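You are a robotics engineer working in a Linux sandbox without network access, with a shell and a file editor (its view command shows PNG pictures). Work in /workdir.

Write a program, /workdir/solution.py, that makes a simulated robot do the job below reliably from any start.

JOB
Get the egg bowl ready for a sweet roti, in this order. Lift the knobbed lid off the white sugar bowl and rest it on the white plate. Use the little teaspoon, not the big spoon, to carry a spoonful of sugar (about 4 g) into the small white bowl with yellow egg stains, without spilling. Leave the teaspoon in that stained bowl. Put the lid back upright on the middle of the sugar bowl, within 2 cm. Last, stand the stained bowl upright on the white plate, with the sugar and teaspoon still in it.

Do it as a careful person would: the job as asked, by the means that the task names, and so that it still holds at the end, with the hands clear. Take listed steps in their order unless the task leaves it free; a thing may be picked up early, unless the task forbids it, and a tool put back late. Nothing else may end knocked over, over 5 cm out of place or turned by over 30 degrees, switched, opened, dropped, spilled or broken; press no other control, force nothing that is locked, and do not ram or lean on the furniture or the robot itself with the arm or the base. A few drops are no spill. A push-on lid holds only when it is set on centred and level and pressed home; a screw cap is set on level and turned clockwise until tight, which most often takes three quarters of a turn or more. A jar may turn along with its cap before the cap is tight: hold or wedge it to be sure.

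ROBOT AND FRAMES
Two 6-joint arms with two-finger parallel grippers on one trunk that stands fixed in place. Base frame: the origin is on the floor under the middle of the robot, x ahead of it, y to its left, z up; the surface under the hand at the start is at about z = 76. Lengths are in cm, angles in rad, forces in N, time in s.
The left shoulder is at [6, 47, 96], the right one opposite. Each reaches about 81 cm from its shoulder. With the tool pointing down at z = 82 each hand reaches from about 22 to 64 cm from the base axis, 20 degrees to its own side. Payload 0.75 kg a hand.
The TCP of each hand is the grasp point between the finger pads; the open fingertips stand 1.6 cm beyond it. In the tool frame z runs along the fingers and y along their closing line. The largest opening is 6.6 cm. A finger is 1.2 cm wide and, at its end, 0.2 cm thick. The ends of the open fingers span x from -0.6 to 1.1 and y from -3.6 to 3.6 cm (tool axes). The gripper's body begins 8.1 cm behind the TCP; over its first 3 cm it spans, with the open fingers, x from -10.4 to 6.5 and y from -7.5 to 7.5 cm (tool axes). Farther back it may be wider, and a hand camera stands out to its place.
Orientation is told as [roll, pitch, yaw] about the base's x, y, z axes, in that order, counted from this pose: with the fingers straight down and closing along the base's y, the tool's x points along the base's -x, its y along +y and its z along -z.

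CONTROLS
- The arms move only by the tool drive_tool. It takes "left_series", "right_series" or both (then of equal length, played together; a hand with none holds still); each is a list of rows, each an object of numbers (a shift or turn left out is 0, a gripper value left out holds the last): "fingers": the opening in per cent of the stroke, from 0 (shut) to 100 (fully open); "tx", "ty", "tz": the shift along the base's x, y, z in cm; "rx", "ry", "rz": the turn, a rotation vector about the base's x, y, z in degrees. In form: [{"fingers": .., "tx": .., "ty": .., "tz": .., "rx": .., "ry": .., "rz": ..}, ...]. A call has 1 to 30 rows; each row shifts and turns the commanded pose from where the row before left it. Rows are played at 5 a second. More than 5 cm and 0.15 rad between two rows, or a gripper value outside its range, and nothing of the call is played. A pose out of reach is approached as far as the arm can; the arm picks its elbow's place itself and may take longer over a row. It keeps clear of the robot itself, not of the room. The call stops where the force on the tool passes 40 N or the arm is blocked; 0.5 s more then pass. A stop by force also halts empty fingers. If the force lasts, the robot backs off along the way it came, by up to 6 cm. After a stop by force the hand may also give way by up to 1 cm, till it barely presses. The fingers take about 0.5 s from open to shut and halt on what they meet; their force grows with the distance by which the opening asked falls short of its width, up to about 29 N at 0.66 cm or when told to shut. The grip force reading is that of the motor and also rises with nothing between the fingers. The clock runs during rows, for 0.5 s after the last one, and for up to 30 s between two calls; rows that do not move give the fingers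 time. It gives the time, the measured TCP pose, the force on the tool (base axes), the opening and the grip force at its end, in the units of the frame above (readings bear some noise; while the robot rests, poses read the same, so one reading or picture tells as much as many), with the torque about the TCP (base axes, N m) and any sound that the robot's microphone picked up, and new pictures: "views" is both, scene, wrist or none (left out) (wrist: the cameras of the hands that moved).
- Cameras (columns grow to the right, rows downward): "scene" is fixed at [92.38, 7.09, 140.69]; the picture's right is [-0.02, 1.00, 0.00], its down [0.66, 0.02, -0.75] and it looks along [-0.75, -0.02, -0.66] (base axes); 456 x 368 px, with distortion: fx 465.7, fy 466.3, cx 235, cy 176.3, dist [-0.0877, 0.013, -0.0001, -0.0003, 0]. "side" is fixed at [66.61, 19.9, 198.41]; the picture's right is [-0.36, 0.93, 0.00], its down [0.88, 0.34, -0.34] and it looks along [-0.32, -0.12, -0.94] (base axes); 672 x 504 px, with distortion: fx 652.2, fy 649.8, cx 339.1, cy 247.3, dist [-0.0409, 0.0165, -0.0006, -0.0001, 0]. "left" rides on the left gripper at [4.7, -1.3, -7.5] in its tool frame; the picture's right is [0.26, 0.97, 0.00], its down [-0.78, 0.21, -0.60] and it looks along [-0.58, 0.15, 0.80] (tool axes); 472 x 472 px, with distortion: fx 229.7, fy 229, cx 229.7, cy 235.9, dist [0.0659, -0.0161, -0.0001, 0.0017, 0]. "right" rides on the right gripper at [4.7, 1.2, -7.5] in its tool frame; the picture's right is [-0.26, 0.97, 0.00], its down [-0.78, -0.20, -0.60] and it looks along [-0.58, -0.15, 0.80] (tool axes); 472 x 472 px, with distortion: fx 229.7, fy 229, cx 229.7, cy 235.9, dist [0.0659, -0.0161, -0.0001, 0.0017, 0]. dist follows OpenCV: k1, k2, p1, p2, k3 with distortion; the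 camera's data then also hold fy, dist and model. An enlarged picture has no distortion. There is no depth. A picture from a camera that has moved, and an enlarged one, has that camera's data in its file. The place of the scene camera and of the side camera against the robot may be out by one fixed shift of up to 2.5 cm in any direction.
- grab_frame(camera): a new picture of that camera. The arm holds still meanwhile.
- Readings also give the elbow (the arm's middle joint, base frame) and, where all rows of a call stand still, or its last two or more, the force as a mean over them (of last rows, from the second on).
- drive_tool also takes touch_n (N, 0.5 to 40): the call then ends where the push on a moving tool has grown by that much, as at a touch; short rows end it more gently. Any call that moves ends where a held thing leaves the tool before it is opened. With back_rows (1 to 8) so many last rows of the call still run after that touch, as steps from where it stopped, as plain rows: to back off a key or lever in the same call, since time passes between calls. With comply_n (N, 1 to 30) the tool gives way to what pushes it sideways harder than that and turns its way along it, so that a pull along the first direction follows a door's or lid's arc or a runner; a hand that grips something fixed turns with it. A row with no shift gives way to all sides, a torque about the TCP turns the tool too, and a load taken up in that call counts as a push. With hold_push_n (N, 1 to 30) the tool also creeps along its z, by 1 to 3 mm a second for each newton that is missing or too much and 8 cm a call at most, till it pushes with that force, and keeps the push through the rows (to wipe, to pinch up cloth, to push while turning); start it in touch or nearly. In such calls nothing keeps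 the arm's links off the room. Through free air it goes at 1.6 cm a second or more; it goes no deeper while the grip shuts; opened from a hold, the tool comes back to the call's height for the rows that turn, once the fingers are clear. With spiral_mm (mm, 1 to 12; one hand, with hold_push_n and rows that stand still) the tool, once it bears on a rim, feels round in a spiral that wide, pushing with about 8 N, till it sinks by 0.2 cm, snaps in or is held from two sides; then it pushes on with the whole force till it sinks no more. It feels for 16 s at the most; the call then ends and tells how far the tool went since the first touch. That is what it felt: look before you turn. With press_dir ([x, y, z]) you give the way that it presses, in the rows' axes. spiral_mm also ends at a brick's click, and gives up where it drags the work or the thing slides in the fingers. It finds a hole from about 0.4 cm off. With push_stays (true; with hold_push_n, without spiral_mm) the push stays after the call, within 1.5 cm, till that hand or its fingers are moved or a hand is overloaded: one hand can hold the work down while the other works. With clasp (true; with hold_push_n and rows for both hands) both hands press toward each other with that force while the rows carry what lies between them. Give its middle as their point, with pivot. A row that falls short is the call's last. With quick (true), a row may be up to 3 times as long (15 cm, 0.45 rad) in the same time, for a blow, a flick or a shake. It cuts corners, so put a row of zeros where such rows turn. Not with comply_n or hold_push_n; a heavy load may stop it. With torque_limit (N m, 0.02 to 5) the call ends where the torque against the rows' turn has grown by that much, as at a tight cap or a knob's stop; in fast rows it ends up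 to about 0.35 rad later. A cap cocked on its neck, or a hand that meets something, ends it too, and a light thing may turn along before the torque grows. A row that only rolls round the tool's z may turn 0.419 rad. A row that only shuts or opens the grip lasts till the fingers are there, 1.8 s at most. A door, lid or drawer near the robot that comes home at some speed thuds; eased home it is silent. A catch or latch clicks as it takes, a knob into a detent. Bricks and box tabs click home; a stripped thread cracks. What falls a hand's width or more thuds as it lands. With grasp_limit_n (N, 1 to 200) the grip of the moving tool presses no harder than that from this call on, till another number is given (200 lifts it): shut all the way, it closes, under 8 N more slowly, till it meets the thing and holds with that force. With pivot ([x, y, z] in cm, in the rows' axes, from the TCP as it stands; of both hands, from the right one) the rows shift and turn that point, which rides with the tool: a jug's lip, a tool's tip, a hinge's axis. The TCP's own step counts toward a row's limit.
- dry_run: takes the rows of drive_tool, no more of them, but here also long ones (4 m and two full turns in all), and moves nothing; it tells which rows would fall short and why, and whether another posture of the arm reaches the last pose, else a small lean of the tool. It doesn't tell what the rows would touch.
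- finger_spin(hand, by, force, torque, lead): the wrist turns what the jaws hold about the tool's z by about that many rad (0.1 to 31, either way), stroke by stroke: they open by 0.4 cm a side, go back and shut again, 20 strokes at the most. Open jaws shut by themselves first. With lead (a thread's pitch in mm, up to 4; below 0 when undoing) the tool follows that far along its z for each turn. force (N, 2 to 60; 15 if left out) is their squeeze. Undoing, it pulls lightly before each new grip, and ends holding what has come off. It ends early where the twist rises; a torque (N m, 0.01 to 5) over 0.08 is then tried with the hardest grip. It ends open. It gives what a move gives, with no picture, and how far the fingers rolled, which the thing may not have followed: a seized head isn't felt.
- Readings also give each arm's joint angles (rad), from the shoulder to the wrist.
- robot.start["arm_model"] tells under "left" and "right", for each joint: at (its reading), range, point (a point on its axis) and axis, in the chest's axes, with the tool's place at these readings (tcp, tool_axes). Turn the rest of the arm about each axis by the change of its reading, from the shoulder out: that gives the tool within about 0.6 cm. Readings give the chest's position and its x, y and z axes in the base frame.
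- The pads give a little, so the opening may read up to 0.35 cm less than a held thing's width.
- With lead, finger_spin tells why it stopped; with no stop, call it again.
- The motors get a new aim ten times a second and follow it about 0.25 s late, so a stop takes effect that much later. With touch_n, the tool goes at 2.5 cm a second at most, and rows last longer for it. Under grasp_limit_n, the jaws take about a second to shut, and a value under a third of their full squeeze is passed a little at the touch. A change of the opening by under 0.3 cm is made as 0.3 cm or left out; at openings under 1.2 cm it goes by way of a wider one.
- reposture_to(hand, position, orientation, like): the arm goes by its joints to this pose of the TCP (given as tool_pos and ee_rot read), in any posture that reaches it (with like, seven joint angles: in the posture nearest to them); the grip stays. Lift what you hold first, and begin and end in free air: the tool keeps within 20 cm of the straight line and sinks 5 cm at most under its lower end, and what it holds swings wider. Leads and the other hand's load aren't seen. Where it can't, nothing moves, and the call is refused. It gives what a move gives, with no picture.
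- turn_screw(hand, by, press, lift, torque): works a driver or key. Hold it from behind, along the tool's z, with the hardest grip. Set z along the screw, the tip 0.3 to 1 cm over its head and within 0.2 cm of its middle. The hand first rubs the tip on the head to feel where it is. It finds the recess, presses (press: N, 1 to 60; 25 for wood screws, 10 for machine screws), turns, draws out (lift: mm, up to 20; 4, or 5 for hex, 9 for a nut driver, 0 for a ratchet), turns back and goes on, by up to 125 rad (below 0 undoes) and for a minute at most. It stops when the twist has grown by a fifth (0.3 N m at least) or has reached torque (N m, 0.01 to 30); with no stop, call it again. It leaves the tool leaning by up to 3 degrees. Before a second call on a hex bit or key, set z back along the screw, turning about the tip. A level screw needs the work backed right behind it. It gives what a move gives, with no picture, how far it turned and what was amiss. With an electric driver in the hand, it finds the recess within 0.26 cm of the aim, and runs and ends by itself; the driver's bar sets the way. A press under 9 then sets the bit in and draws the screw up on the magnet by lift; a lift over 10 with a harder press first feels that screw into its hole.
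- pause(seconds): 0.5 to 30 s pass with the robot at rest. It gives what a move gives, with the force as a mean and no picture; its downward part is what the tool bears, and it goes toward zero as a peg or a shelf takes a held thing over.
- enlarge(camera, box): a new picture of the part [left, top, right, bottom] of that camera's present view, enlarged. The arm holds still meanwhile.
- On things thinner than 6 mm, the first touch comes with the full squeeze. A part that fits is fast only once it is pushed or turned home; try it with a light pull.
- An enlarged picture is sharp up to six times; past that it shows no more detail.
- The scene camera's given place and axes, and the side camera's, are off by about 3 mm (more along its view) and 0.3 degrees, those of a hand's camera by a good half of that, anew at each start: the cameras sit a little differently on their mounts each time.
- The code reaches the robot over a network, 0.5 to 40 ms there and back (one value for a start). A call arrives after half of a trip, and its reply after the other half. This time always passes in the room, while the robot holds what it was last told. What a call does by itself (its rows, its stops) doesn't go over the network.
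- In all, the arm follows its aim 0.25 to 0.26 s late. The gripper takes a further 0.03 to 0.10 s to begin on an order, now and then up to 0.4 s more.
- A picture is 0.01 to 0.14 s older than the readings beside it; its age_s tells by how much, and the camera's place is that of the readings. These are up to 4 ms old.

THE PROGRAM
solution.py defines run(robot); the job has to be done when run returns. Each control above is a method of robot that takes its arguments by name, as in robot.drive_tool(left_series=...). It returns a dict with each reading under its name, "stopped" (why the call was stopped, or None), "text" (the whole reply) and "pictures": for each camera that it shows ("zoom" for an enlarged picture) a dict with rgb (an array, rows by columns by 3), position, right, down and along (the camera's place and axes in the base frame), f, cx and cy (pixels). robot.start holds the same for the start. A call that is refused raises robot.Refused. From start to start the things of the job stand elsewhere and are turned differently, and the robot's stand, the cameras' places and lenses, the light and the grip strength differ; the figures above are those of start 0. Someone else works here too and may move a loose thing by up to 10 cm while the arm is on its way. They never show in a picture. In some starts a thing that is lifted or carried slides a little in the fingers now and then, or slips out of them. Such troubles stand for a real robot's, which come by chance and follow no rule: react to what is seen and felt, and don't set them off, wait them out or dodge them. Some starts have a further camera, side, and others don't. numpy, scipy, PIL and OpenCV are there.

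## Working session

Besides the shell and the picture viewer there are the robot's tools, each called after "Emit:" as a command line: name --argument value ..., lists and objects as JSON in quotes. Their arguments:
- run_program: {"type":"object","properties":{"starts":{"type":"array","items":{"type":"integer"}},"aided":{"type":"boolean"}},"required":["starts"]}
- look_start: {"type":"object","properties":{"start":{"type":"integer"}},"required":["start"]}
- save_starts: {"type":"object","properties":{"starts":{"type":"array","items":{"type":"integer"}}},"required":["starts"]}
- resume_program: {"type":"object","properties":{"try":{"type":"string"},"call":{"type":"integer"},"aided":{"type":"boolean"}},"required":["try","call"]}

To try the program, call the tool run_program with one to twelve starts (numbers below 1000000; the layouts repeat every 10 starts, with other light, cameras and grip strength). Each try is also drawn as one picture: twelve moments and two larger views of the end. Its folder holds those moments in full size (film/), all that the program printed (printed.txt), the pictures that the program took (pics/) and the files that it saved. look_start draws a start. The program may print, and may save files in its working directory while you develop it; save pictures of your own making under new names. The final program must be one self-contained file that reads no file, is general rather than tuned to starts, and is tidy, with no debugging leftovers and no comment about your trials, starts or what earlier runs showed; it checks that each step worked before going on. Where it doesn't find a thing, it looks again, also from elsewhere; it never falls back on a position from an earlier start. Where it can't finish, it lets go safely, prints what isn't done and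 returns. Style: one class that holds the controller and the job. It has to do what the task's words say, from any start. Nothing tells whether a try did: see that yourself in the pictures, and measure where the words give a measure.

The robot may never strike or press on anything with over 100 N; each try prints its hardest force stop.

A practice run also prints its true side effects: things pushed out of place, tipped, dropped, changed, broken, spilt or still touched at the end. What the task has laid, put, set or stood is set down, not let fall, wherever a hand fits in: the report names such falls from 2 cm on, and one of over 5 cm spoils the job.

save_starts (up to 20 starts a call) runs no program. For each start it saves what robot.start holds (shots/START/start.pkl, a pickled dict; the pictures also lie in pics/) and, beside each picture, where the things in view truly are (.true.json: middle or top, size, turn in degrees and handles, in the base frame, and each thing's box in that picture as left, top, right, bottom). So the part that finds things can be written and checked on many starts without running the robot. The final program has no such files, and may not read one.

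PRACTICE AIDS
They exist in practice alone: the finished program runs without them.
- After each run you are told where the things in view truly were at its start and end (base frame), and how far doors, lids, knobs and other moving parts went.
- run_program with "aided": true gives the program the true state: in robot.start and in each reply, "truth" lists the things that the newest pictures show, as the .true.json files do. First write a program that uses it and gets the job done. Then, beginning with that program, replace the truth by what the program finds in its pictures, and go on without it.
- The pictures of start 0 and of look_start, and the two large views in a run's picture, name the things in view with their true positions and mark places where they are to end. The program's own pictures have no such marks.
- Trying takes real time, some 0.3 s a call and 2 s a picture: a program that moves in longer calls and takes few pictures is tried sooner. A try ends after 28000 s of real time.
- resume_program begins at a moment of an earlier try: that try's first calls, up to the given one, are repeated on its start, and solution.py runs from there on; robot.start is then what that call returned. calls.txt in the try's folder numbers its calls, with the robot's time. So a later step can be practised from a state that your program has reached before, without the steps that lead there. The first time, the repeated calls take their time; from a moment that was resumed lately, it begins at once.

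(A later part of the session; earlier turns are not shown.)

```bash
cd /workdir && sed -n 1,420p core.py
```

```text
"""Sugar for a sweet roti: lid to the plate, a spoonful into the egg bowl, lid back, bowl to the plate.

Lengths are in cm, angles in rad, poses are 4 x 4 matrices in the base frame.
"""
from contextlib import contextmanager, suppress
from functools import partial
from itertools import chain, islice, product
from types import SimpleNamespace

import cv2
import numpy as np
from scipy.spatial import cKDTree
from scipy.spatial.transform import Rotation

TABLE = 76.0
HANDS = ("left", "right")
JOINTS = [0, 1, 3, 4, 5, 6]
MIRROR = {"right": np.ones(6), "left": np.array([-1.0, 1, 1, -1, 1, -1])}
DOWN = np.diag([-1.0, 1, -1, 1])

# Cross-sections (radius, height) of the round things; the lid's is drawn as it sits on the pot.
PROFILES = {
    "pot": [(0, 0), (2.5, 0), (2.7, .21), (3.42, .93), (4.22, 2.15), (4.5, 3.13), (4.33, 4.44), (3.8, 5.7),
            (3.76, 6), (3.9, 6.3), (3.9, 6.58), (3.52, 6.58), (3.49, 6.1), (3.42, 5.6), (4, 4.4), (4.2, 3.2),
            (3.9, 2), (3, 1), (2, .6), (0, .6)],
    "lid": [(0, 6.3), (2.9, 6.3), (3, 5.8), (3.2, 5.8), (3.2, 6.5), (3.81, 6.54), (3.91, 6.72), (3.77, 6.79),
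            (2.5, 7.35), (1, 7.7), (.56, 7.86), (.51, 8.16), (.83, 8.45), (1, 8.77), (.82, 9.34), (.31, 9.4),
            (0, 9.4)],
    "bowl": [(0, 0), (2.62, 0), (2.8, .31), (3.71, 1.2), (4.82, 2.66), (5.61, 4.48), (6.09, 5.93), (5.99, 6.1),
             (5.8, 6.1), (5.62, 5.76), (5.14, 4.42), (4.4, 2.7), (3.3, 1.4), (2.3, .9), (0, .9)],
    "plate": [(0, 0), (4.6, 0), (4.8, .2), (6, 1.1), (8.2, 1.7), (8.5, 1.99), (8.4, 2), (8, 1.97), (5.98, 1.54),
              (5.37, 1.18), (4.67, .66), (4, .6), (0, .6)],
}
# The teaspoon as it lies on the table, from the handle's end to the tip: (along, half width, height).
SPOON = np.array([(-7, 0, .22), (-6.92, .25, .2), (-6.7, .41, .15), (-6.2, .47, .1), (-5, .45, .13),
                  (-4, .41, .24), (-3, .37, .42), (-2, .33, .63), (-.5, .27, .95), (1, .2, 1.2), (1.8, .19, 1.27),
                  (2.35, .3, 1.1), (2.6, .7, .98), (3.1, 1.12, .9), (3.8, 1.38, .86), (4.5, 1.42, .86),
                  (5.3, 1.3, .9), (6, 1.05, .96), (6.6, .62, 1.03), (6.88, .25, 1.08), (6.95, 0, 1.1)])

SPOON_SPINE = np.array([(u, 0, np.interp(u, SPOON[:, 0], SPOON[:, 2])) for u in np.linspace(-6.6, 2, 12)])
SPOON_HOLLOW = np.array([(u, side * v, .8) for u, v in ((3.3, .6), (4.4, .9), (5.5, .7), (6.4, .2)) for side in (-1, 0, 1)])
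SPOON_SIDES = [SPOON[[2, 5, 6, 8, 9, 13, 15, 17]] * [1, side, .7] + [0, side, 0] for side in (-1, 1)]
SPOON_BEYOND = np.array([(-9, 0, .2), (-8, 0, .2), (8, 0, 1), (9, 0, 1)])
# How the spoon leans in a vessel: (its tip beyond the vessel's axis, the tip's height, pitch in degrees).
LEANS = {"bowl": (1.4, 1.3, 38), "pot": (2.2, 2.5, 39)}
SPOON_TIP = np.array([7, 0, 1.1])
BIG_SPOON = np.diag([1.21, 1.31, 1, 1])
LABELS = {"pot": "sugar bowl", "lid": "lid", "bowl": "egg bowl", "plate": "plate", "spoon": "teaspoon"}
# The height of each thing's underside in its own frame, and of the seat that a support offers it.
FOOT = {"pot": 0, "lid": 5.8, "bowl": 0, "plate": 0, "spoon": 0}
SEAT = {"pot": 5.8, "plate": .6, None: 0}
OPENING = {"lid": 4.0, "bowl": 3.0, "spoon": 2.0}
SQUEEZE = {"lid": 200, "bowl": 13, "spoon": 200}
HOVER = {"lid": 2.5, "bowl": 2.5, "spoon": 1.2}
WIDTHS = {"lid": (.7, 2.4), "bowl": (.05, 1.2), "spoon": (.2, 1.1)}
# The share of its outline that has to lie on edges for a thing to count as seen in place, and as found anew.
SURE = {"pot": .45, "lid": .45, "bowl": .5, "plate": .5, "spoon": .4}
FOUND = {"pot": .52, "lid": .55, "bowl": .6, "plate": .62, "spoon": .45}
WORK_MIDDLE = np.array([42, 3, TABLE])
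WORK_TILES = [np.array([x, y, TABLE]) for x in (35, 54) for y in (0, -20, 20)]

# The spoon's way through the sugar: (its tip beyond the pot's axis, the tip's height, pitch in degrees).
SCOOP_HOVER = (1.5, 8.5, 35)
SCOOP_STEEP = np.array([(1.6, 6, 45), (.4, 3.6, 55.5), (.75, 1.45, 56), (2.15, 1.35, 48.5)])
SCOOP_FLAT = np.array([(1.9, 6, 36), (2, 3.6, 42), (2.3, 2.2, 44), (2.8, 1.7, 43.5)])
SCOOP_OUT = [(3, 2.05, 41), (3.2, 3, 34), (3.1, 4, 27), (2.7, 5, 21), (2.3, 6.3, 10), (2.3, 7.5, 0), (2.3, 9, -3)]

# Boxes in the tool frame: x from and to, half width (for the fingers, beyond the opening), z from and to.
BODY_BOXES = ((-3, 3.2, 7.5, -11.1, -8.1), (3, 6.5, 2.6, -11.1, -6.8), (-11, -3, 3, -16, -8.1), (-3.5, 4, 4, -22, -11))
FINGER_BOXES = ((-3.2, 3.4, 3.2, -8.1, -4), (-2.4, 2.8, 2.4, -4, -2.5), (-1.7, 2.1, 1.8, -2.5, -1),
                (-1.1, 1.5, 1.2, -1, .4), (-.6, 1.1, .7, .4, 1.6))
# The same for the upper arm and the forearm, each in the frame at its far end.
LINK_BOXES = ((-9, 5, 5, -30, 4), (-4, 4, 4, -30, 4))
DECK_EDGE = np.array([(18.5, y, z) for y in range(-58, 59, 2) for z in (78, 81, 84.5)])

# Six entries of the estimated state for each of these.
SLOTS = {name: slice(6 * i, 6 * i + 6) for i, name in enumerate(
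    ("left", "right", "left play", "right play", "scene", "side", "pot", "lid", "bowl", "plate", "spoon"))}
JOINT_OFFSET = np.radians([.8, 1.3, 1.8, 3, 3, 3])
SLIDE = np.array([.15, .02, .15, .01, .05, .01])
LYING = np.array([.35, .15, 0, .05, 0, .025])
LEANING = np.array([.3, .2, .15, .08, .03, .04])
NUDGE = np.array([.04, .04, .012, 0, 0, 0])
JOINT_PLAY = np.radians([.1, .12, .2, .5, .4, .4])
FIXED_CAMERA = np.array([1.5, 1.5, 1.8, .005, .005, .005])

# A joint rests this far behind its command, whichever way it went, and sags by so much besides.
JOINT_LAG = np.array([3, 4.5, 8.5, 2.5, 5.5, 2.5]) / 1000
JOINT_SAG = np.array([0, -2, 7.5, 0, 2, 0]) / 1000
BIAS_LIMIT = np.array([4, 20, 16, 3, 16, 3]) / 1000


class Setback(Exception):
    """A step has not gone as it should; it may be tried again."""


def shift(x=0.0, y=0.0, z=0.0):
    pose = np.eye(4)
    pose[:3, 3] = x, y, z
    return pose


def turn(x=0.0, y=0.0, z=0.0):
    pose = np.eye(4)
    pose[:3, :3] = cv2.Rodrigues(np.array([x, y, z], float))[0]
    return pose


def nudge(vector):
    return shift(*vector[:3]) @ turn(*vector[3:])


def inverse(pose):
    return np.linalg.inv(pose)


def apply(pose, points):
    return np.asarray(points, float) @ pose[:3, :3].T + pose[:3, 3]


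def rotation_between(a, b):
    """The rotation vector, in base axes, that turns pose a into pose b."""
    return Rotation.from_matrix(b[:3, :3] @ a[:3, :3].T).as_rotvec()


def blend(a, b, part):
    pose = turn(*(part * rotation_between(a, b))) @ a
    pose[:3, 3] = a[:3, 3] + part * (b[:3, 3] - a[:3, 3])
    return pose


def wrap(angle):
    return (angle + np.pi) % (2 * np.pi) - np.pi


def bearing(vector):
    return float(np.arctan2(vector[1], vector[0]))


def unit(vectors):
    return vectors / (np.linalg.norm(vectors, axis=-1, keepdims=True) + 1e-12)


def tool_pose(point, heading, tilt, spin=0.0):
    """Fingers down, leaning by tilt so that they point toward heading, then spun about their own axis."""
    return shift(*point) @ turn(z=heading) @ turn(y=-tilt) @ turn(z=spin) @ DOWN


def rounded(profile):
    points = np.array(profile, float)
    for _ in range(2):
        cut = np.stack([.75 * points[:-1] + .25 * points[1:], .25 * points[:-1] + .75 * points[1:]], 1)
        points = np.vstack([points[:1], cut.reshape(-1, 2), points[-1:]])
    return points


def round_shape(profile):
    points = rounded(profile)
    along = unit(np.gradient(points, axis=0))
    solid = np.zeros((300, 300), np.uint8)
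    cv2.fillPoly(solid, [np.round((points * 25 + [0, 10]) * 16).astype(np.int32)], 1, shift=4)
    return SimpleNamespace(section=np.c_[points, along[:, 1], -along[:, 0]],
                           solid=cv2.erode(solid, np.ones((3, 3), np.uint8)) > 0)


def inside(shape, points):
    radius = np.minimum(np.hypot(points[..., 0], points[..., 1]) * 25 + .5, 299).astype(int)
    return shape.solid[np.clip(points[..., 2] * 25 + 10.5, 0, 299).astype(int), radius]


def round_outline(shape, eye):
    """Points and normals of a round thing where its surface turns away from the eye."""
    angles = np.linspace(0, 2 * np.pi, 73)
    section = shape.section
    facing = (section[:, 2:3] * (np.hypot(*eye[:2]) * np.cos(angles) - section[:, :1])
              + section[:, 3:] * (eye[2] - section[:, 1:2]))
    i, j = np.nonzero(facing[:-1, :-1] * facing[1:, :-1] < 0)
    part = (facing[i, j] / (facing[i, j] - facing[i + 1, j]))[:, None]
    k, m = np.nonzero(facing[:, :-1] * facing[:, 1:] < 0)
    cut = np.vstack([section[i] * (1 - part) + section[i + 1] * part, section[k]])
    angle = bearing(eye) + np.r_[angles[j], angles[m] + angles[1] * facing[k, m] / (facing[k, m] - facing[k, m + 1])]
    out = np.c_[np.cos(angle), np.sin(angle)]
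    points, normals = np.c_[out * cut[:, :1], cut[:, 1]], np.c_[out * cut[:, 2:3], cut[:, 3]]
    keep = np.unique(np.round(points / .3), axis=0, return_index=True)[1]
    return points[keep], normals[keep]


def spoon_outline(eye):
    """Points and normals of the spoon's edge, and of its bowl's underside where that turns away from the eye."""
    loop = np.vstack([SPOON, SPOON[-2::-1] * [1, -1, 1]])
    way = np.r_[0, np.cumsum(np.linalg.norm(np.diff(loop, axis=0), axis=1))]
    edge = np.stack([np.interp(np.arange(0, way[-1], .22), way, column) for column in loop.T], 1)
    along = np.roll(edge, -1, 0) - np.roll(edge, 1, 0)
    across = unit(np.cross(along, edge - eye))
    middle, size = np.array([4.62, 0, .92]), np.array([2.25, 1.38, .8])
    ray = unit((eye - middle) / size)
    level = unit(np.cross(ray, [0, 0, 1]))
    angles = np.linspace(0, 2 * np.pi, 44, endpoint=False)[:, None]
    ring = np.cos(angles) * level + np.sin(angles) * np.cross(ray, level)
    ring = ring[ring[:, 2] < -.45]
    return np.vstack([edge, middle + ring * size]), np.vstack([across, unit(ring / size)])


def surface(profile):
    """Points all over a round thing, about a centimetre apart at most."""
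    section = rounded(profile)
    way = np.r_[0, np.cumsum(np.linalg.norm(np.diff(section, axis=0), axis=1))]
    radius, height = (np.interp(np.arange(0, way[-1], .5), way, column) for column in section.T)
    angles = np.linspace(0, 2 * np.pi, 48, endpoint=False)[:, None]
    return np.stack(np.broadcast_arrays(radius * np.cos(angles), radius * np.sin(angles), height), -1).reshape(-1, 3)


def upright(pose):
    return shift(*pose[:3, 3]) @ turn(z=bearing(pose[:, 0]))


def corners(box):
    """The lowest and the highest corner of a box given as x from and to, half width, z from and to."""
    return np.array([(box[0], -box[2], box[3]), (box[1], box[2], box[4])], float)


def finger_boxes(opening):
    return [(x0, x1, opening / 2 + y, z0, z1) for x0, x1, y, z0, z1 in FINGER_BOXES]


def spoon_pose(centre, heading, ahead, height, pitch, roll=0.0):
    """The spoon with its tip so far ahead of a vessel's axis and so high; pitch and roll in degrees."""
    return (shift(*centre) @ turn(z=heading) @ shift(ahead, 0, height) @ turn(y=np.radians(pitch))
            @ turn(x=np.radians(roll)) @ shift(*-SPOON_TIP))


def between(points, step):
    """Points along a chain of straight lines, about a step apart."""
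    points = np.array(points, float)
    parts = [np.linspace(a, b, int(np.abs(b - a).max() / step) + 2)[1:] for a, b in zip(points, points[1:])]
    return np.vstack([points[:1], *parts])


def project(view, points):
    """Pixels of points given in the camera's frame."""
    flat = points[..., :2] / np.maximum(points[..., 2:], .3)
    square = np.minimum((flat * flat).sum(-1, keepdims=True), 2.6)
    k1, k2, p1, p2 = view.dist[:4]
    gain = 1 + square * (k1 + square * k2) + 2 * p1 * flat[..., 1:] + 2 * p2 * flat[..., :1]
    return (flat * gain + square * [p2, p1]) * view.focal + view.centre


def sample(image, pixels):
    """Values of an image at pixels of any shape; zero outside it."""
    flat = np.asarray(pixels, np.float32).reshape(-1, 2)
    grid = np.vstack([flat, np.zeros((1024 - len(flat) % 1024, 2), np.float32)]).reshape(-1, 1024, 2)
    values = cv2.remap(image, grid, None, cv2.INTER_LINEAR)
    return values.reshape((-1,) + image.shape[2:])[:len(flat)].reshape(pixels.shape[:-1] + image.shape[2:])


def edge_field(image, blur):
    """Edge directions as doubled angles, of about unit length on a clean edge whatever its contrast."""
    smooth = cv2.GaussianBlur(image, (0, 0), blur)
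    gx, gy = cv2.Sobel(smooth, -1, 1, 0) / 8, cv2.Sobel(smooth, -1, 0, 1) / 8
    xx, yy, xy = (gx * gx).mean(2), (gy * gy).mean(2), (gx * gy).mean(2)
    power = xx + yy
    scale = .7 * power + np.minimum(cv2.GaussianBlur(power, (0, 0), 2.5 * blur), 2 * power) + 1 / blur ** 2
    return np.dstack([(xx - yy) / scale, 2 * xy / scale])


def doubled(normals):
    return np.stack([normals[..., 0] ** 2 - normals[..., 1] ** 2, 2 * normals[..., 0] * normals[..., 1]], -1)


class SweetRoti:
    """The controller of both arms, the estimate of where things are, and the job."""

    def __init__(self, robot):
        self.robot = robot
        self.now = robot.start
        self.arms = {hand: self.measure_arm(hand) for hand in HANDS}
        self.shapes = {name: round_shape(profile) for name, profile in PROFILES.items()}
        self.surfaces = {name: surface(profile) for name, profile in PROFILES.items()}
        self.surfaces["spoon"] = spoon_outline(np.array([0, 60, 20]))[0]
        self.things = {}
        self.just_seen = set()
        self.table_points = []
        self.grips = {}
        self.sugar = "pot"
        self.bare_looks = 0
        self.pouring_place = None
        self.mean = np.zeros(6 * len(SLOTS))
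        self.cov = np.eye(len(self.mean)) * 1e-8
        for hand in HANDS:
            self.forget(hand, JOINT_OFFSET)
            self.forget(hand + " play", JOINT_PLAY)
        for camera in ("scene", "side"):
            self.forget(camera, FIXED_CAMERA)
        self.fixed = [self.view(camera, picture) for camera, picture in robot.start["pictures"].items()
                      if camera in ("scene", "side")]

    # ------------------------------------------------------------------ kinematics

    def measure_arm(self, hand):
        model = self.now["arm_model"][hand]
        shoulder, elbow, wrist = np.array(model["point"])[[1, 3, 5]]
        upper = elbow - shoulder
        return SimpleNamespace(
            shoulder=shoulder + self.now["chest position"], limits=np.array(model["range"])[JOINTS],
            upper=np.linalg.norm(upper), fore=np.linalg.norm(wrist - elbow),
            hand=np.linalg.norm(model["tcp"] - wrist),
            crook=np.arctan2(upper[:2] @ [model["axis"][1][1], -model["axis"][1][0]], upper[2]) - model["at"][1],
            command=None, bias=np.zeros(6), seen_at=None, sighted=False)

    def links(self, hand, joints):
        """The frames at the far ends of the upper arm, the forearm and the hand."""
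        arm, q = self.arms[hand], joints * MIRROR[hand]
        elbow = shift(*arm.shoulder) @ turn(z=q[0]) @ turn(y=q[1] + arm.crook) @ shift(z=arm.upper)
        wrist = elbow @ turn(y=q[2] - arm.crook) @ shift(z=arm.fore)
        return elbow, wrist, wrist @ turn(z=q[3]) @ turn(y=q[4]) @ turn(z=q[5]) @ shift(z=arm.hand)

    def forward(self, hand, joints):
        return self.links(hand, joints)[2]

    def solve(self, hand, pose, near=None):
        """Joint angles for a pose, elbow up; None where the arm is too short.

        Near a straight wrist the fingers' direction gives a little, so that the forearm need not whirl.
        """
        arm, pointing = self.arms[hand], pose[:3, 2]
        for _ in range(2):
            wrist = pose[:3, 3] - arm.hand * pointing - arm.shoulder
            span = np.linalg.norm(wrist)
            if not 12 < span < arm.upper + arm.fore:
                return None
            bend = np.arccos((span ** 2 - arm.upper ** 2 - arm.fore ** 2) / (2 * arm.upper * arm.fore))
            lean = (np.arctan2(np.hypot(*wrist[:2]), wrist[2])
                    - np.arctan2(arm.fore * np.sin(bend), arm.upper + arm.fore * np.cos(bend)))
            forearm = turn(z=bearing(wrist)) @ turn(y=lean + bend)
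            a, b, c = (forearm.T @ pose)[:3, 2]
            roll = .5 * np.arctan2(2 * a * b, a * a - b * b + 6e-4)
            if near is not None and abs(roll - near[3] * MIRROR[hand][3]) > 2:
                roll -= np.pi * np.sign(roll - near[3] * MIRROR[hand][3])
            pitch = np.arctan2(a * np.cos(roll) + b * np.sin(roll), c)
            palm = forearm @ turn(z=roll) @ turn(y=pitch)
            pointing = palm[:3, 2]
        spin = bearing((palm.T @ pose)[:, 0])
        return np.array([bearing(wrist), lean - arm.crook, bend + arm.crook, roll, pitch, spin]) * MIRROR[hand]

    def offsets(self, hand, state=None):
        state = self.mean if state is None else state
        return state[SLOTS[hand]] + state[SLOTS[hand + " play"]]

    def room(self, hand, joints):
        """How far true joint angles are from the joints' stops and from a stretched arm."""
        if joints is None:
            return -1.0
        arm, read = self.arms[hand], joints - self.offsets(hand)
        return min((read - arm.limits[:, 0]).min(), (arm.limits[:, 1] - read).min(),
                   min(joints[2], read[2]) - arm.crook - .25)

    def read_joints(self, hand, reading=None):
        return np.array((reading or self.now)[hand + "_joint angles"])[JOINTS]

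    def read_pose(self, hand, reading=None):
        reading = reading or self.now
        roll, pitch, yaw = reading[hand + "_ee_rot"]
        return shift(*reading[hand + "_tool_pos"]) @ turn(z=yaw) @ turn(y=pitch) @ turn(x=roll) @ DOWN

    def joints(self, hand):
        return self.read_joints(hand) + self.offsets(hand)

    def tool(self, hand, reading=None, state=None):
        """Where the hand truly is."""
        return self.forward(hand, self.read_joints(hand, reading) + self.offsets(hand, state))

    def heading(self, hand, point):
        return bearing(point - self.arms[hand].shoulder)

    def outward(self, hand, point, tilt, spin=0.0):
        """The pose at a point with the fingers leaning away from the shoulder."""
        return tool_pose(point, self.heading(hand, point), tilt, spin)

    def aim(self, hand, local, target, tilt, spin=0.0):
        """The outward pose that brings a point of the tool frame to a target."""
        point = np.array(target, float)
        for _ in range(6):
            point = point + target - apply(self.outward(hand, point, tilt, spin), local)
        return self.outward(hand, point, tilt, spin)

    def joint_path(self, hand, poses, near=None):
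        """Joint angles for poses that follow each other closely; None if the arm cannot pass through them."""
        keys = []
        for pose in poses:
            near = self.solve(hand, pose, near)
            if self.room(hand, near) < 0 or (keys and np.abs(near - keys[-1]).max() > 1.5):
                return None
            keys.append(near)
        return keys

    # ------------------------------------------------------------------ motion

    def command_for(self, hand, joints, way):
        """The command under which the joints come to rest at these readings, having gone the given way."""
        arm, fore = self.arms[hand], joints[1] + joints[2]
        load = np.sin([joints[1] + arm.crook, fore, fore + joints[4] * np.cos(joints[3])]) @ [.45, .4, .15]
        shoulder = load * np.eye(6)[1]
        command = joints - JOINT_SAG - .038 * shoulder - arm.bias + way * (JOINT_LAG + .023 * np.abs(shoulder))
        return np.clip(command, *(arm.limits + [.01, -.01]).T)

    def anchor(self, hand):
        """Give the arm an absolute command where it stands, so that relative rows can be counted from it."""
        arm = self.arms[hand]
        arm.command = self.command_for(hand, self.read_joints(hand), 0)
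        pose = self.forward(hand, arm.command)
        with suppress(self.robot.Refused):
            self.now = self.robot.reposture_to(
                hand=hand, position=pose[:3, 3].tolist(), like=np.insert(arm.command, 2, 0).tolist(),
                orientation=Rotation.from_matrix((pose @ DOWN)[:3, :3]).as_euler("xyz").tolist())

    def play(self, hand, commands):
        """Send joint commands as rows."""
        arm = self.arms[hand]
        rows, before = [], self.forward(hand, arm.command)
        for command in commands:
```

```bash
cd /workdir && sed -n 420,860p core.py
```

```text
        for command in commands:
            pose = self.forward(hand, command)
            step = np.r_[pose[:3, 3] - before[:3, 3], np.degrees(rotation_between(before, pose))]
            parts = int(np.ceil(max(np.linalg.norm(step[:3]) / 4.8, np.linalg.norm(step[3:]) / 8.3, 1)))
            rows += [dict(zip(("tx", "ty", "tz", "rx", "ry", "rz"), (step / parts).tolist())) for _ in range(parts)]
            before = pose
        arm.command = commands[-1]
        while self.just_seen:
            self.unsettle(self.just_seen.pop())
        for first in range(0, len(rows), 30):
            self.now = self.robot.drive_tool(**{hand + "_series": rows[first:first + 30]})
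            if self.now["stopped"]:
                arm.command = None
                raise Setback("the %s arm was stopped: %s" % (hand, self.now["stopped"]))

    def follow(self, hand, keys, speed):
        """Go through true joint angles at up to `speed` cm a row, easing in and out and leading each joint's lag."""
        if self.arms[hand].command is None:
            self.anchor(hand)
        keys = np.vstack([self.read_joints(hand), np.array(keys) - self.offsets(hand)])
        length = np.r_[0, np.cumsum(np.linalg.norm(np.diff(keys, axis=0) * [55, 45, 30, 15, 18, 12], axis=1) + 1e-6)]
        count = int(np.ceil(1.5 * length[-1] / speed)) + 1
        calls = int(np.ceil(count / 28))
        part = np.arange(1, count // calls + 1) / (count // calls)
        for call in range(calls):
            along = length[-1] * (call + part * part * (3 - 2 * part)) / calls
            path = np.stack([np.interp(along, length, column) for column in keys.T], 1)
            commands, resting, way = [], self.read_joints(hand), np.zeros(6)
            for point, ahead in zip(path, np.vstack([path[1:], path[-1]])):
                moves = np.abs(ahead - resting) > .0015
                way = np.where(moves, np.sign(ahead - resting), way)
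                resting = np.where(moves, ahead, resting)
                commands.append(self.command_for(hand, point, way))
            self.play(hand, commands)

    def go(self, hand, keys, speed=3.0, within=2.0, free=True):
        """Follow joint angles. In free air the miss teaches the arm's bias, and is trimmed to `within` cm."""
        arm, goal = self.arms[hand], keys[-1]
        self.follow(hand, keys, speed)
        for trim in range(5 if free else 0):
            a, b = self.tool(hand), self.forward(hand, goal)
            miss = max(np.linalg.norm(a[:3, 3] - b[:3, 3]), 8 * np.linalg.norm(rotation_between(a, b)))
            if miss > 2:
                arm.command = None
                if trim:
                    raise Setback("the %s arm does not get where it should" % hand)
            else:
                lesson = (.4 if trim else .2) * np.clip(self.joints(hand) - goal, -.012, .012)
                arm.bias = np.clip(arm.bias + lesson, -BIAS_LIMIT, BIAS_LIMIT)
            if miss < within or trim == 4:
                return
            self.follow(hand, [goal], .5)

    def grip(self, hand, opening, rows=3, force=200):
        series = [{"fingers": min(100 * opening / 6.6, 100)}] * rows
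        self.now = self.robot.drive_tool(grasp_limit_n=force, **{hand + "_series": series})
        if self.now["stopped"]:
            self.arms[hand].command = None
        return self.now[hand + "_gripper_width"]

    # ------------------------------------------------------------------ estimate

    def forget(self, name, spread):
        slot = SLOTS[name]
        self.mean[slot] = 0
        self.cov[slot, :] = self.cov[:, slot] = 0
        self.cov[slot, slot] = np.diag(np.square(spread) + 1e-8)

    def put(self, name, pose, spread, holder=None):
        """Believe a thing to be at a pose, give or take `spread` in its own axes, riding with its holder."""
        local = inverse(self.frame(holder)) @ pose
        self.things[name] = SimpleNamespace(holder=holder, pose=local)
        self.forget(name, spread)

    def loosen(self, name, spread, about=None):
        """Allow for a thing having moved by `spread`, given in the axes of the pose `about`."""
        local = np.eye(4) if about is None else inverse(self.frame(name)) @ about
        axes = local[:3, :3]
        ways = np.block([[axes, np.cross(local[:3, 3], axes.T).T], [np.zeros((3, 3)), axes]]) * spread
        self.cov[SLOTS[name], SLOTS[name]] += ways @ ways.T

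    def frame(self, name, reading=None, state=None):
        """The pose of a hand or a thing."""
        state = self.mean if state is None else state
        if name is None:
            return np.eye(4)
        if name in HANDS:
            return self.tool(name, reading, state)
        thing = self.things[name]
        return self.frame(thing.holder, reading, state) @ thing.pose @ nudge(state[SLOTS[name]])

    def where(self, name, point=(0, 0, 0)):
        return apply(self.frame(name), point)

    def foot(self, name):
        return self.where(name, (0, 0, FOOT[name]))

    def slots(self, name):
        """The entries of the state that the pose of a camera, hand or thing depends on."""
        if name is None:
            return set()
        own = set(range(SLOTS[name].start, SLOTS[name].stop))
        if name in HANDS:
            return own | self.slots(name + " play")
        return own | (self.slots(self.things[name].holder) if name in self.things else set())

    def view(self, camera, picture):
        placed = np.eye(4)
        u, _, v = np.linalg.svd(np.c_[picture["right"], picture["down"], picture["along"]])
        placed[:3, :3], placed[:3, 3] = u @ v, picture["position"]
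        image = np.asarray(picture["rgb"], np.float32)
        view = SimpleNamespace(
            camera=camera, reading=self.now, image=image, smooth=cv2.GaussianBlur(image, (0, 0), 1.0),
            placed=inverse(self.read_pose(camera)) @ placed if camera in HANDS else placed,
            focal=np.array([picture["f"], picture.get("fy", picture["f"])]),
            centre=np.array([picture["cx"], picture["cy"]]), dist=np.array(picture.get("dist", np.zeros(5))),
            clear=np.zeros(image.shape[:2], np.float32))
        view.clear[3:-3, 3:-3] = 1
        if camera in HANDS:
            self.mask_fingers(view)
            self.loosen_play(camera)
        view.screens = self.screens(camera)
        view.edges = edge_field(image, 1.0)
        view.wide_edges = edge_field(image, 1.8) * view.clear[..., None]
        return view

    def mask_fingers(self, view):
        half = view.reading[view.camera + "_gripper_width"] / 2
        for side in (-1, 1):
            corners = [(x, side * (half + y), z) for z, xs, ys in (
                (1.65, (-.35, .95), (-.05, .5)), (-3, (-1.5, 2.2), (-.05, 2.4)), (-5.8, (-2, 2.9), (-.05, 4.5)))
                for x in xs for y in ys]
            pixels = project(view, apply(inverse(view.placed), corners))
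            cv2.fillConvexPoly(view.clear, cv2.convexHull(np.round(pixels).astype(np.int32)), 0)

    def screens(self, camera):
        """Boxes round the arms that may stand in a camera's way: the pose of a link, and its boxes' corners."""
        found = []
        for hand in set(HANDS) - {camera}:
            gripper = [*BODY_BOXES, *finger_boxes(self.now[hand + "_gripper_width"])]
            for pose, boxes in zip(self.links(hand, self.joints(hand)), (LINK_BOXES[:1], LINK_BOXES[1:], gripper)):
                found.append((pose, np.array([corners(box) for box in boxes])))
        return found

    def unscreened(self, view, points):
        """Which points no arm hides from a camera."""
        keep, eye = np.ones(len(points), bool), self.eye(view)[:3, 3]
        for pose, boxes in view.screens:
            local = apply(inverse(pose), points)
            parts = (boxes[:, :, None] - local) / (apply(inverse(pose), eye) - local + 1e-9)
            keep &= (np.maximum(parts.min(1).max(2), 0) > np.minimum(parts.max(1).min(2), 1)).all(0)
        return keep

    def loosen_play(self, hand):
        """What was learnt about the joints' play holds only near the posture in which it was seen."""
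        arm, slot, joints = self.arms[hand], SLOTS[hand + " play"], self.read_joints(hand)
        keep = 0.0 if arm.seen_at is None else .97 * np.exp(-np.linalg.norm(joints - arm.seen_at) / 1.5)
        arm.seen_at = joints
        self.mean[slot] *= keep
        self.cov[slot, :] *= keep
        self.cov[:, slot] *= keep
        self.cov[slot, slot] += np.diag((1 - keep ** 2) * JOINT_PLAY ** 2)

    def eye(self, view, state=None):
        state = self.mean if state is None else state
        if view.camera in HANDS:
            return self.tool(view.camera, view.reading, state) @ view.placed
        error = state[SLOTS[view.camera]]
        return shift(*error[:3]) @ view.placed @ turn(*error[3:])

    def pixels(self, view, points):
        return project(view, apply(inverse(self.eye(view)), points))

    def unhidden(self, points, eye, poses):
        """Which points none of the round things at these poses hides from the eye."""
        rays = points[:, None] + unit(eye - points)[:, None] * np.linspace(.3, 4.4, 60)[:, None] ** 2
        keep = np.ones(len(points), bool)
        for name in poses.keys() & self.shapes.keys():
            keep &= ~inside(self.shapes[name], apply(inverse(poses[name]), rays)).any(1)
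        return keep

    def contour(self, name, eye, poses):
        """Points and normals, in its own frame, of what the eye sees of a thing's outline."""
        own = apply(inverse(poses[name]), eye)
        points, normals = spoon_outline(own) if name == "spoon" else round_outline(self.shapes[name], own)
        end_on = name == "spoon" and abs(unit(own)[0]) > .87
        keep = self.unhidden(apply(poses[name], points), eye, poses) & (not end_on)
        return points[keep], normals[keep]

    def outline(self, view, names, state):
        """The outlines of things in a view as far as other things leave them, and how they move with the state."""
        eye = self.eye(view, state)
        poses = {name: self.frame(name, view.reading, state) for name in self.things}
        parts = []
        for index, name in enumerate(names):
            seen = inverse(eye) @ poses[name]
            points, normals = self.contour(name, eye[:3, 3], poses)
            ahead = apply(seen, points)[:, 2] > 2
            points, normals = points[ahead], normals[ahead]
            moves = np.zeros((len(points), 3, len(state)))
            for i in self.slots(name) | self.slots(view.camera):
                tried = state.copy()
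                tried[i] += 1e-4
                moved = inverse(self.eye(view, tried)) @ self.frame(name, view.reading, tried)
                moves[:, :, i] = apply((moved - seen) / 1e-4, points)
            parts.append((apply(seen, points), normals @ seen[:3, :3].T, moves, np.full(len(points), index)))
        points, normals, moves, owner = (np.concatenate(part) for part in zip(*parts))
        pixels = project(view, points)
        lens = np.stack([(project(view, points + 1e-3 * axis) - pixels) / 1e-3 for axis in np.eye(3)], -1)
        across = unit(np.einsum("nij,nj->ni", lens, normals))
        return SimpleNamespace(points=points, moves=moves, owner=owner, pixels=pixels, across=across,
                               slope=np.einsum("ni,nij,njk->nk", across, lens, moves),
                               open=self.unscreened(view, apply(eye, points)))

    def find_edges(self, view, line, reach):
        """For each outline point: the way to the best edge across it, that edge's worth, and whether it is in sight."""
        steps = np.arange(-reach - .5, reach + .51, .5)
        comb = line.pixels[:, None] + line.across[:, None] * steps[:, None]
        along = (line.across[:, ::-1] * [1, -1])[:, None]
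        colours = sum(sample(view.smooth, comb + k * along) for k in (-1.5, 0, 1.5)) / 3
        rise = np.linalg.norm(colours[:, 2:] - colours[:, :-2], axis=2)
        agree = (sample(view.edges, comb[:, 1:-1]) * doubled(line.across)[:, None]).sum(2)
        peak = (rise[:, 1:-1] >= rise[:, 2:]) & (rise[:, 1:-1] > rise[:, :-2])
        worth = peak * np.clip(agree[:, 1:-1] / .6, 0, 1) * (sample(view.clear, comb[:, 2:-2]) > .99)
        best = (worth * rise[:, 1:-1] ** .3 * np.exp(-.5 * (steps[2:-2] / reach) ** 2)).argmax(1)
        rows = np.arange(len(best))
        a, b, c = (rise[rows, best + k] for k in range(3))
        gap = steps[best + 2] + .5 * np.clip(.5 * (a - c) / (a - 2 * b + c - 1e-6), -1, 1)
        sight = (sample(view.clear, line.pixels) > .99) & line.open
        return gap, worth[rows, best] * sight, sight

    def guesses(self, view, names, root):
        """A few states, out of all that are likely, at which the outlines lie best on the picture's edges."""
        line = self.outline(view, names, self.mean)
        size = np.array(view.clear.shape[::-1])
        near = np.nonzero((np.abs(line.pixels - size / 2) < size / 2 + 40).all(1) & line.open)[0]
        if len(near) < 12:
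            return []
        random = np.random.default_rng(0)
        near = random.permutation(near)[:160]
        _, sway, axes = np.linalg.svd(line.slope[near] @ root / np.sqrt(len(near)), full_matrices=False)
        count = int((sway > .5).sum())
        if sway[0] < 1:
            return [self.mean]
        sway, axes = sway[:count], root @ axes[:count].T
        moves = (line.moves[near] @ axes).reshape(-1, count).astype(np.float32)
        wanted = doubled(line.across[near])
        tries = random.normal(size=(int(np.clip(60 * np.prod(np.maximum(sway / 1.5, 1)), 400, 8000)), count)) * 1.2
        for step in (4, 3, 2, 1.4, 1, .7):
            points = line.points[near] + (tries.astype(np.float32) @ moves.T).reshape(len(tries), -1, 3)
            score = (sample(view.wide_edges, project(view, points)) * wanted).sum((1, 2)) - .5 * (tries ** 2).sum(1)
            leaders = []
            for i in np.argsort(-score)[:600]:
                if len(leaders) < 12 and all(np.linalg.norm((tries[i] - k) * sway) > max(step, 2.5) for k in leaders):
                    leaders.append(tries[i])
            noise = random.normal(size=(len(leaders) * 60, count)) * np.minimum(.6, step / sway / np.sqrt(count / 2))
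            tries = np.vstack([leaders, np.repeat(leaders, 60, 0) + noise])
        return [self.mean + axes @ leader for leader in leaders[:3]]

    def refine(self, view, names, state, root):
        """Draw the outlines onto the picture's edges, starting from a state."""
        z = np.linalg.solve(root, state - self.mean)
        for reach in (4, 3, 2):
            line = self.outline(view, names, self.mean + root @ z)
            gap, worth, sight = self.find_edges(view, line, reach)
            slope, begin = line.slope @ root, z
            for _ in range(4):
                miss = gap - slope @ (z - begin)
                weight = worth / (1 + (miss / (.3 * reach)) ** 2) / 2.0 ** 2
                sure = slope.T @ (slope * weight[:, None]) + np.eye(len(z))
                z = z + np.linalg.solve(sure, slope.T @ (weight * miss) - z)
        hit = worth * np.exp(-.5 * ((gap - slope @ (z - begin)) / 1.0) ** 2)
        total = np.bincount(line.owner, minlength=len(names))
        seen = np.bincount(line.owner, sight, len(names))
        hits = np.bincount(line.owner, hit, len(names))
        return SimpleNamespace(state=self.mean + root @ z, cov=root @ np.linalg.solve(sure, root.T),
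                               score=hit.sum() - .3 * sight.sum() - z @ z, strain=float(np.sqrt(z @ z)),
                               sight=dict(zip(names, seen / np.maximum(total, 1))), points=dict(zip(names, seen)),
                               match=dict(zip(names, hits / np.maximum(seen, 1))))

    def root(self):
        return np.linalg.cholesky(self.cov + 1e-10 * np.eye(len(self.mean)))

    def fit(self, view, names, hints=()):
        """The best agreement of the estimate with a picture; None if the things are out of its view."""
        root = self.root()
        fits = [self.refine(view, names, state, root) for state in (*self.guesses(view, names, root), *hints)]
        return max(fits, key=lambda fit: fit.score, default=None)

    def accept(self, fit):
        self.mean, self.cov = fit.state, (fit.cov + fit.cov.T) / 2

    def picture(self, camera):
        return self.view(camera, self.robot.grab_frame(camera=camera)["pictures"][camera])

    def close_up(self, whole, point, radius):
        """An enlarged picture of a fixed camera round a point; None if the point is out of its view."""
        seen = apply(inverse(self.eye(whole)), point)
        middle, half = project(whole, seen), radius * whole.focal[0] / max(seen[2], 1)
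        size = np.array(whole.clear.shape[::-1])
        if not ((middle > 0) & (middle < size)).all():
            return None
        box = np.r_[np.maximum(middle - half, 0), np.minimum(middle + half, size)].astype(int).tolist()
        return self.view(whole.camera, self.robot.enlarge(camera=whole.camera, box=box)["pictures"]["zoom"])

    # ------------------------------------------------------------------ search

    def riders(self, name):
        """A thing and what rests on it."""
        return [name] + [other for other, thing in self.things.items() if thing.holder == name]

    def edge_rating(self, view, name, base):
        """Rates places by how well a thing's outline lies on edges there."""
        poses = {name: base, **{part: base @ self.things[part].pose
                                for part in self.riders(name)[1:] if part in self.shapes}}

        def rate(eye, swept):
            eye = apply(base, (0, 0, 100)) if name == "spoon" else eye
            lines = [(poses[part], *self.contour(part, eye, poses)) for part in poses]
            points = np.vstack([apply(pose, points) for pose, points, _ in lines])
            along = np.cross(np.vstack([normals @ pose[:3, :3].T for pose, _, normals in lines]), unit(points - eye))
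            some = slice(None, None, len(points) // 50 + 1)
            pixels = swept(points[some])
            tangents = unit(swept(points[some] + .1 * along[some])[0] - pixels[0])
            return -np.einsum("oypk,ypk->oy", sample(view.wide_edges, pixels), doubled(tangents)) / pixels.shape[2]
        return rate

    def steel_rating(self, view, base, middle):
        """Rates places by how much a spoon there would be glinting steel with bare table on both sides."""
        scale = view.focal[0] / max(np.linalg.norm(self.eye(view)[:3, 3] - middle), 15)
        grey = view.image.mean(2)
        ground = cv2.medianBlur(grey.astype(np.uint8), int(2.8 * scale) * 2 + 1).astype(np.float32)
        fine, coarse = (cv2.GaussianBlur(grey, (0, 0), max(.6, .06 * scale) + more) for more in (0, .25 * scale))
        glint, contrast = (np.clip(cv2.GaussianBlur(image, (0, 0), max(.5, .12 * scale)), 0, 1) for image in (
            np.abs(fine - coarse) / (.06 * ground + 4), np.minimum(np.abs(grey - ground) / (.2 * ground + 12), 1)))
        neutral = np.clip(2 - np.ptp(view.smooth, axis=2) / (.2 * view.smooth.max(2) + 8), 0, 1) * view.clear
        for name in self.things.keys() & self.shapes.keys():
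            seen = apply(inverse(self.eye(view)) @ self.frame(name, view.reading), self.surfaces[name][::5] * 1.04)
            if seen[:, 2].min() > 2:
                cv2.fillConvexPoly(neutral, cv2.convexHull(np.round(project(view, seen)).astype(np.int32)), 0)
        steel = (.7 * glint + .3 * contrast) * neutral
        bare = (1 - .4 * (glint + contrast)) * neutral * np.clip(view.smooth.max(2) / 20 - 3, 0, 1)

        def rate(_, swept):
            handle, bowl, ends = (sample(steel, swept(apply(base, part))).mean(2)
                                  for part in (SPOON_SPINE, SPOON_HOLLOW, SPOON_BEYOND))
            sides = np.minimum(*(sample(bare, swept(apply(base, part))).mean(2) for part in SPOON_SIDES))
            return (handle + bowl + np.minimum(handle, bowl)) / 3 + .8 * np.minimum(sides / .7 - 1, 0) - .25 * ends
        return rate

    def scan(self, view, name, base, middle, reach):
        """The places within `reach` of a middle that suit a thing posed there as `base`, the best first."""
        eye = self.eye(view)
        back, size = inverse(eye), np.array(view.clear.shape[::-1])
        yaws = np.arange(0, 2 * np.pi, np.pi / 36) if name == "spoon" else [0.0]
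        turns = np.array([turn(z=yaw)[:3, :3].T for yaw in yaws])
        steps = np.linspace(-2, 2, 15)[1:] - 1 / 7
        offsets = np.stack(np.meshgrid(steps, steps), -1).reshape(-1, 2).astype(np.float32)
        cells = np.arange(-4 * np.ceil(reach / 4 - .5), reach + 2, 4)
        lying_spoon = name == "spoon" and base[2, 2] > .99
        rate = self.steel_rating(view, base, middle) if lying_spoon else self.edge_rating(view, name, base)

        def swept(cell, points):
            """The pixels of points under every offset and yaw round a cell."""
            pixels, *beside = (project(view, apply(back, points @ turns + cell + way)) for way in (0, *np.eye(3)[:2]))
            return pixels.astype(np.float32) + np.tensordot(offsets, (beside - pixels).astype(np.float32), 1)

        found = []
        for cell in (middle + [x, y, 0] for x in cells for y in cells if np.hypot(x, y) < reach + 2):
            centre = apply(back, cell)
            if centre[2] > 3 and (np.abs(project(view, centre) - size / 2) < .6 * size).all():
                score = rate(eye[:3, 3] - cell, partial(swept, cell))
                best, yaw = np.unravel_index(score.argmax(), score.shape)
                found.append((score[best, yaw], shift(*cell + [*offsets[best], 0]) @ turn(z=yaws[yaw]) @ base))
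        places = []
        for score, pose in sorted(found, key=lambda item: -item[0]):
            if all(np.abs(pose - other).max() > .8 for _, other in places):
                places.append((score, pose))
        return places

    def colouring(self, view, name):
        """The share of a round thing's visible surface that has its colour: yellow inside the bowl, else white."""
        eye, poses = self.eye(view)[:3, 3], {other: self.frame(other, view.reading) for other in self.things}
        points = self.surfaces[name][::3]
        if name == "bowl":
            points = points[(points[:, 2] < 5) & inside(self.shapes[name], points - [0, 0, .2])]
        elif name == "pot":
            points = points[~inside(self.shapes[name], points * [1.04, 1.04, 1])]
        points = apply(poses[name], points)
        pixels = self.pixels(view, points[self.unhidden(points, eye, poses) & self.unscreened(view, points)])
        colours = sample(view.smooth, pixels[sample(view.clear, pixels) > .99]) if len(pixels) else []
        if len(colours) < 10:
            return 0.0
        red, green, blue = colours.T
        tint = np.ptp(colours, axis=1) / (colours.max(1) + 1)
        if name == "bowl":
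            return float(np.mean((tint > .2) & (green > blue) & (red > .9 * green)))
        return float(np.mean((tint < .22) & (colours.max(1) > 70)))

    def unsettle(self, name, far=False):
        """Allow for a held thing sliding in the fingers, and for any other lying a little off."""
        for part in self.riders(name) if far else [name]:
            holder = self.things[part].holder
            if holder in HANDS:
                self.loosen(part, (3.5 if far else 1) * SLIDE, self.tool(holder))
            elif part == "spoon":
                self.loosen(part, (3.5 if far else 1) * (LEANING if holder else LYING))
            else:
                self.loosen(part, (12 if far else 1) * NUDGE)

    def glints(self, view, state):
        """A state, changed so that the spoon lies where steel glints near its place on the table."""
        with self.supposing(state):
            places = self.scan(view, "spoon", np.eye(4), np.r_[self.where("spoon")[:2], TABLE], 2)
        for _, pose in places[:1]:
            change, hint = inverse(self.things["spoon"].pose) @ pose, state.copy()
            hint[SLOTS["spoon"]] = *change[:3, 3], *rotation_between(np.eye(4), change)
            yield hint

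    def patient_fit(self, view, names):
        """A fit in which a thing that matches poorly, and was not just seen, may be farther off than expected."""
        fit = self.fit(view, names)
        for name in sorted(set(names) - self.just_seen):
            lying = name == "spoon" and self.things[name].holder is None
            restless = name in {"spoon", *self.held()}
            enough = 30 if restless else 55
            if fit and fit.points[name] > enough and fit.match[name] < SURE[name] + .1 * restless + .07 * lying:
                cov = self.cov.copy()
                self.unsettle(name, far=True)
                wider = self.fit(view, names, self.glints(view, fit.state) if lying else ())
                bar = max(FOUND[name], fit.match[name] + .08)
                if wider and wider.points[name] > enough and wider.match[name] > bar:
                    fit = wider
                else:
                    self.cov = cov
        return fit

    def observe(self, view):
        """Correct the estimate by a picture. Returns the things that it shows where they are believed to be.

        The view notes those that it should show as `plain`, and those of them that are not there as `missing`.
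```

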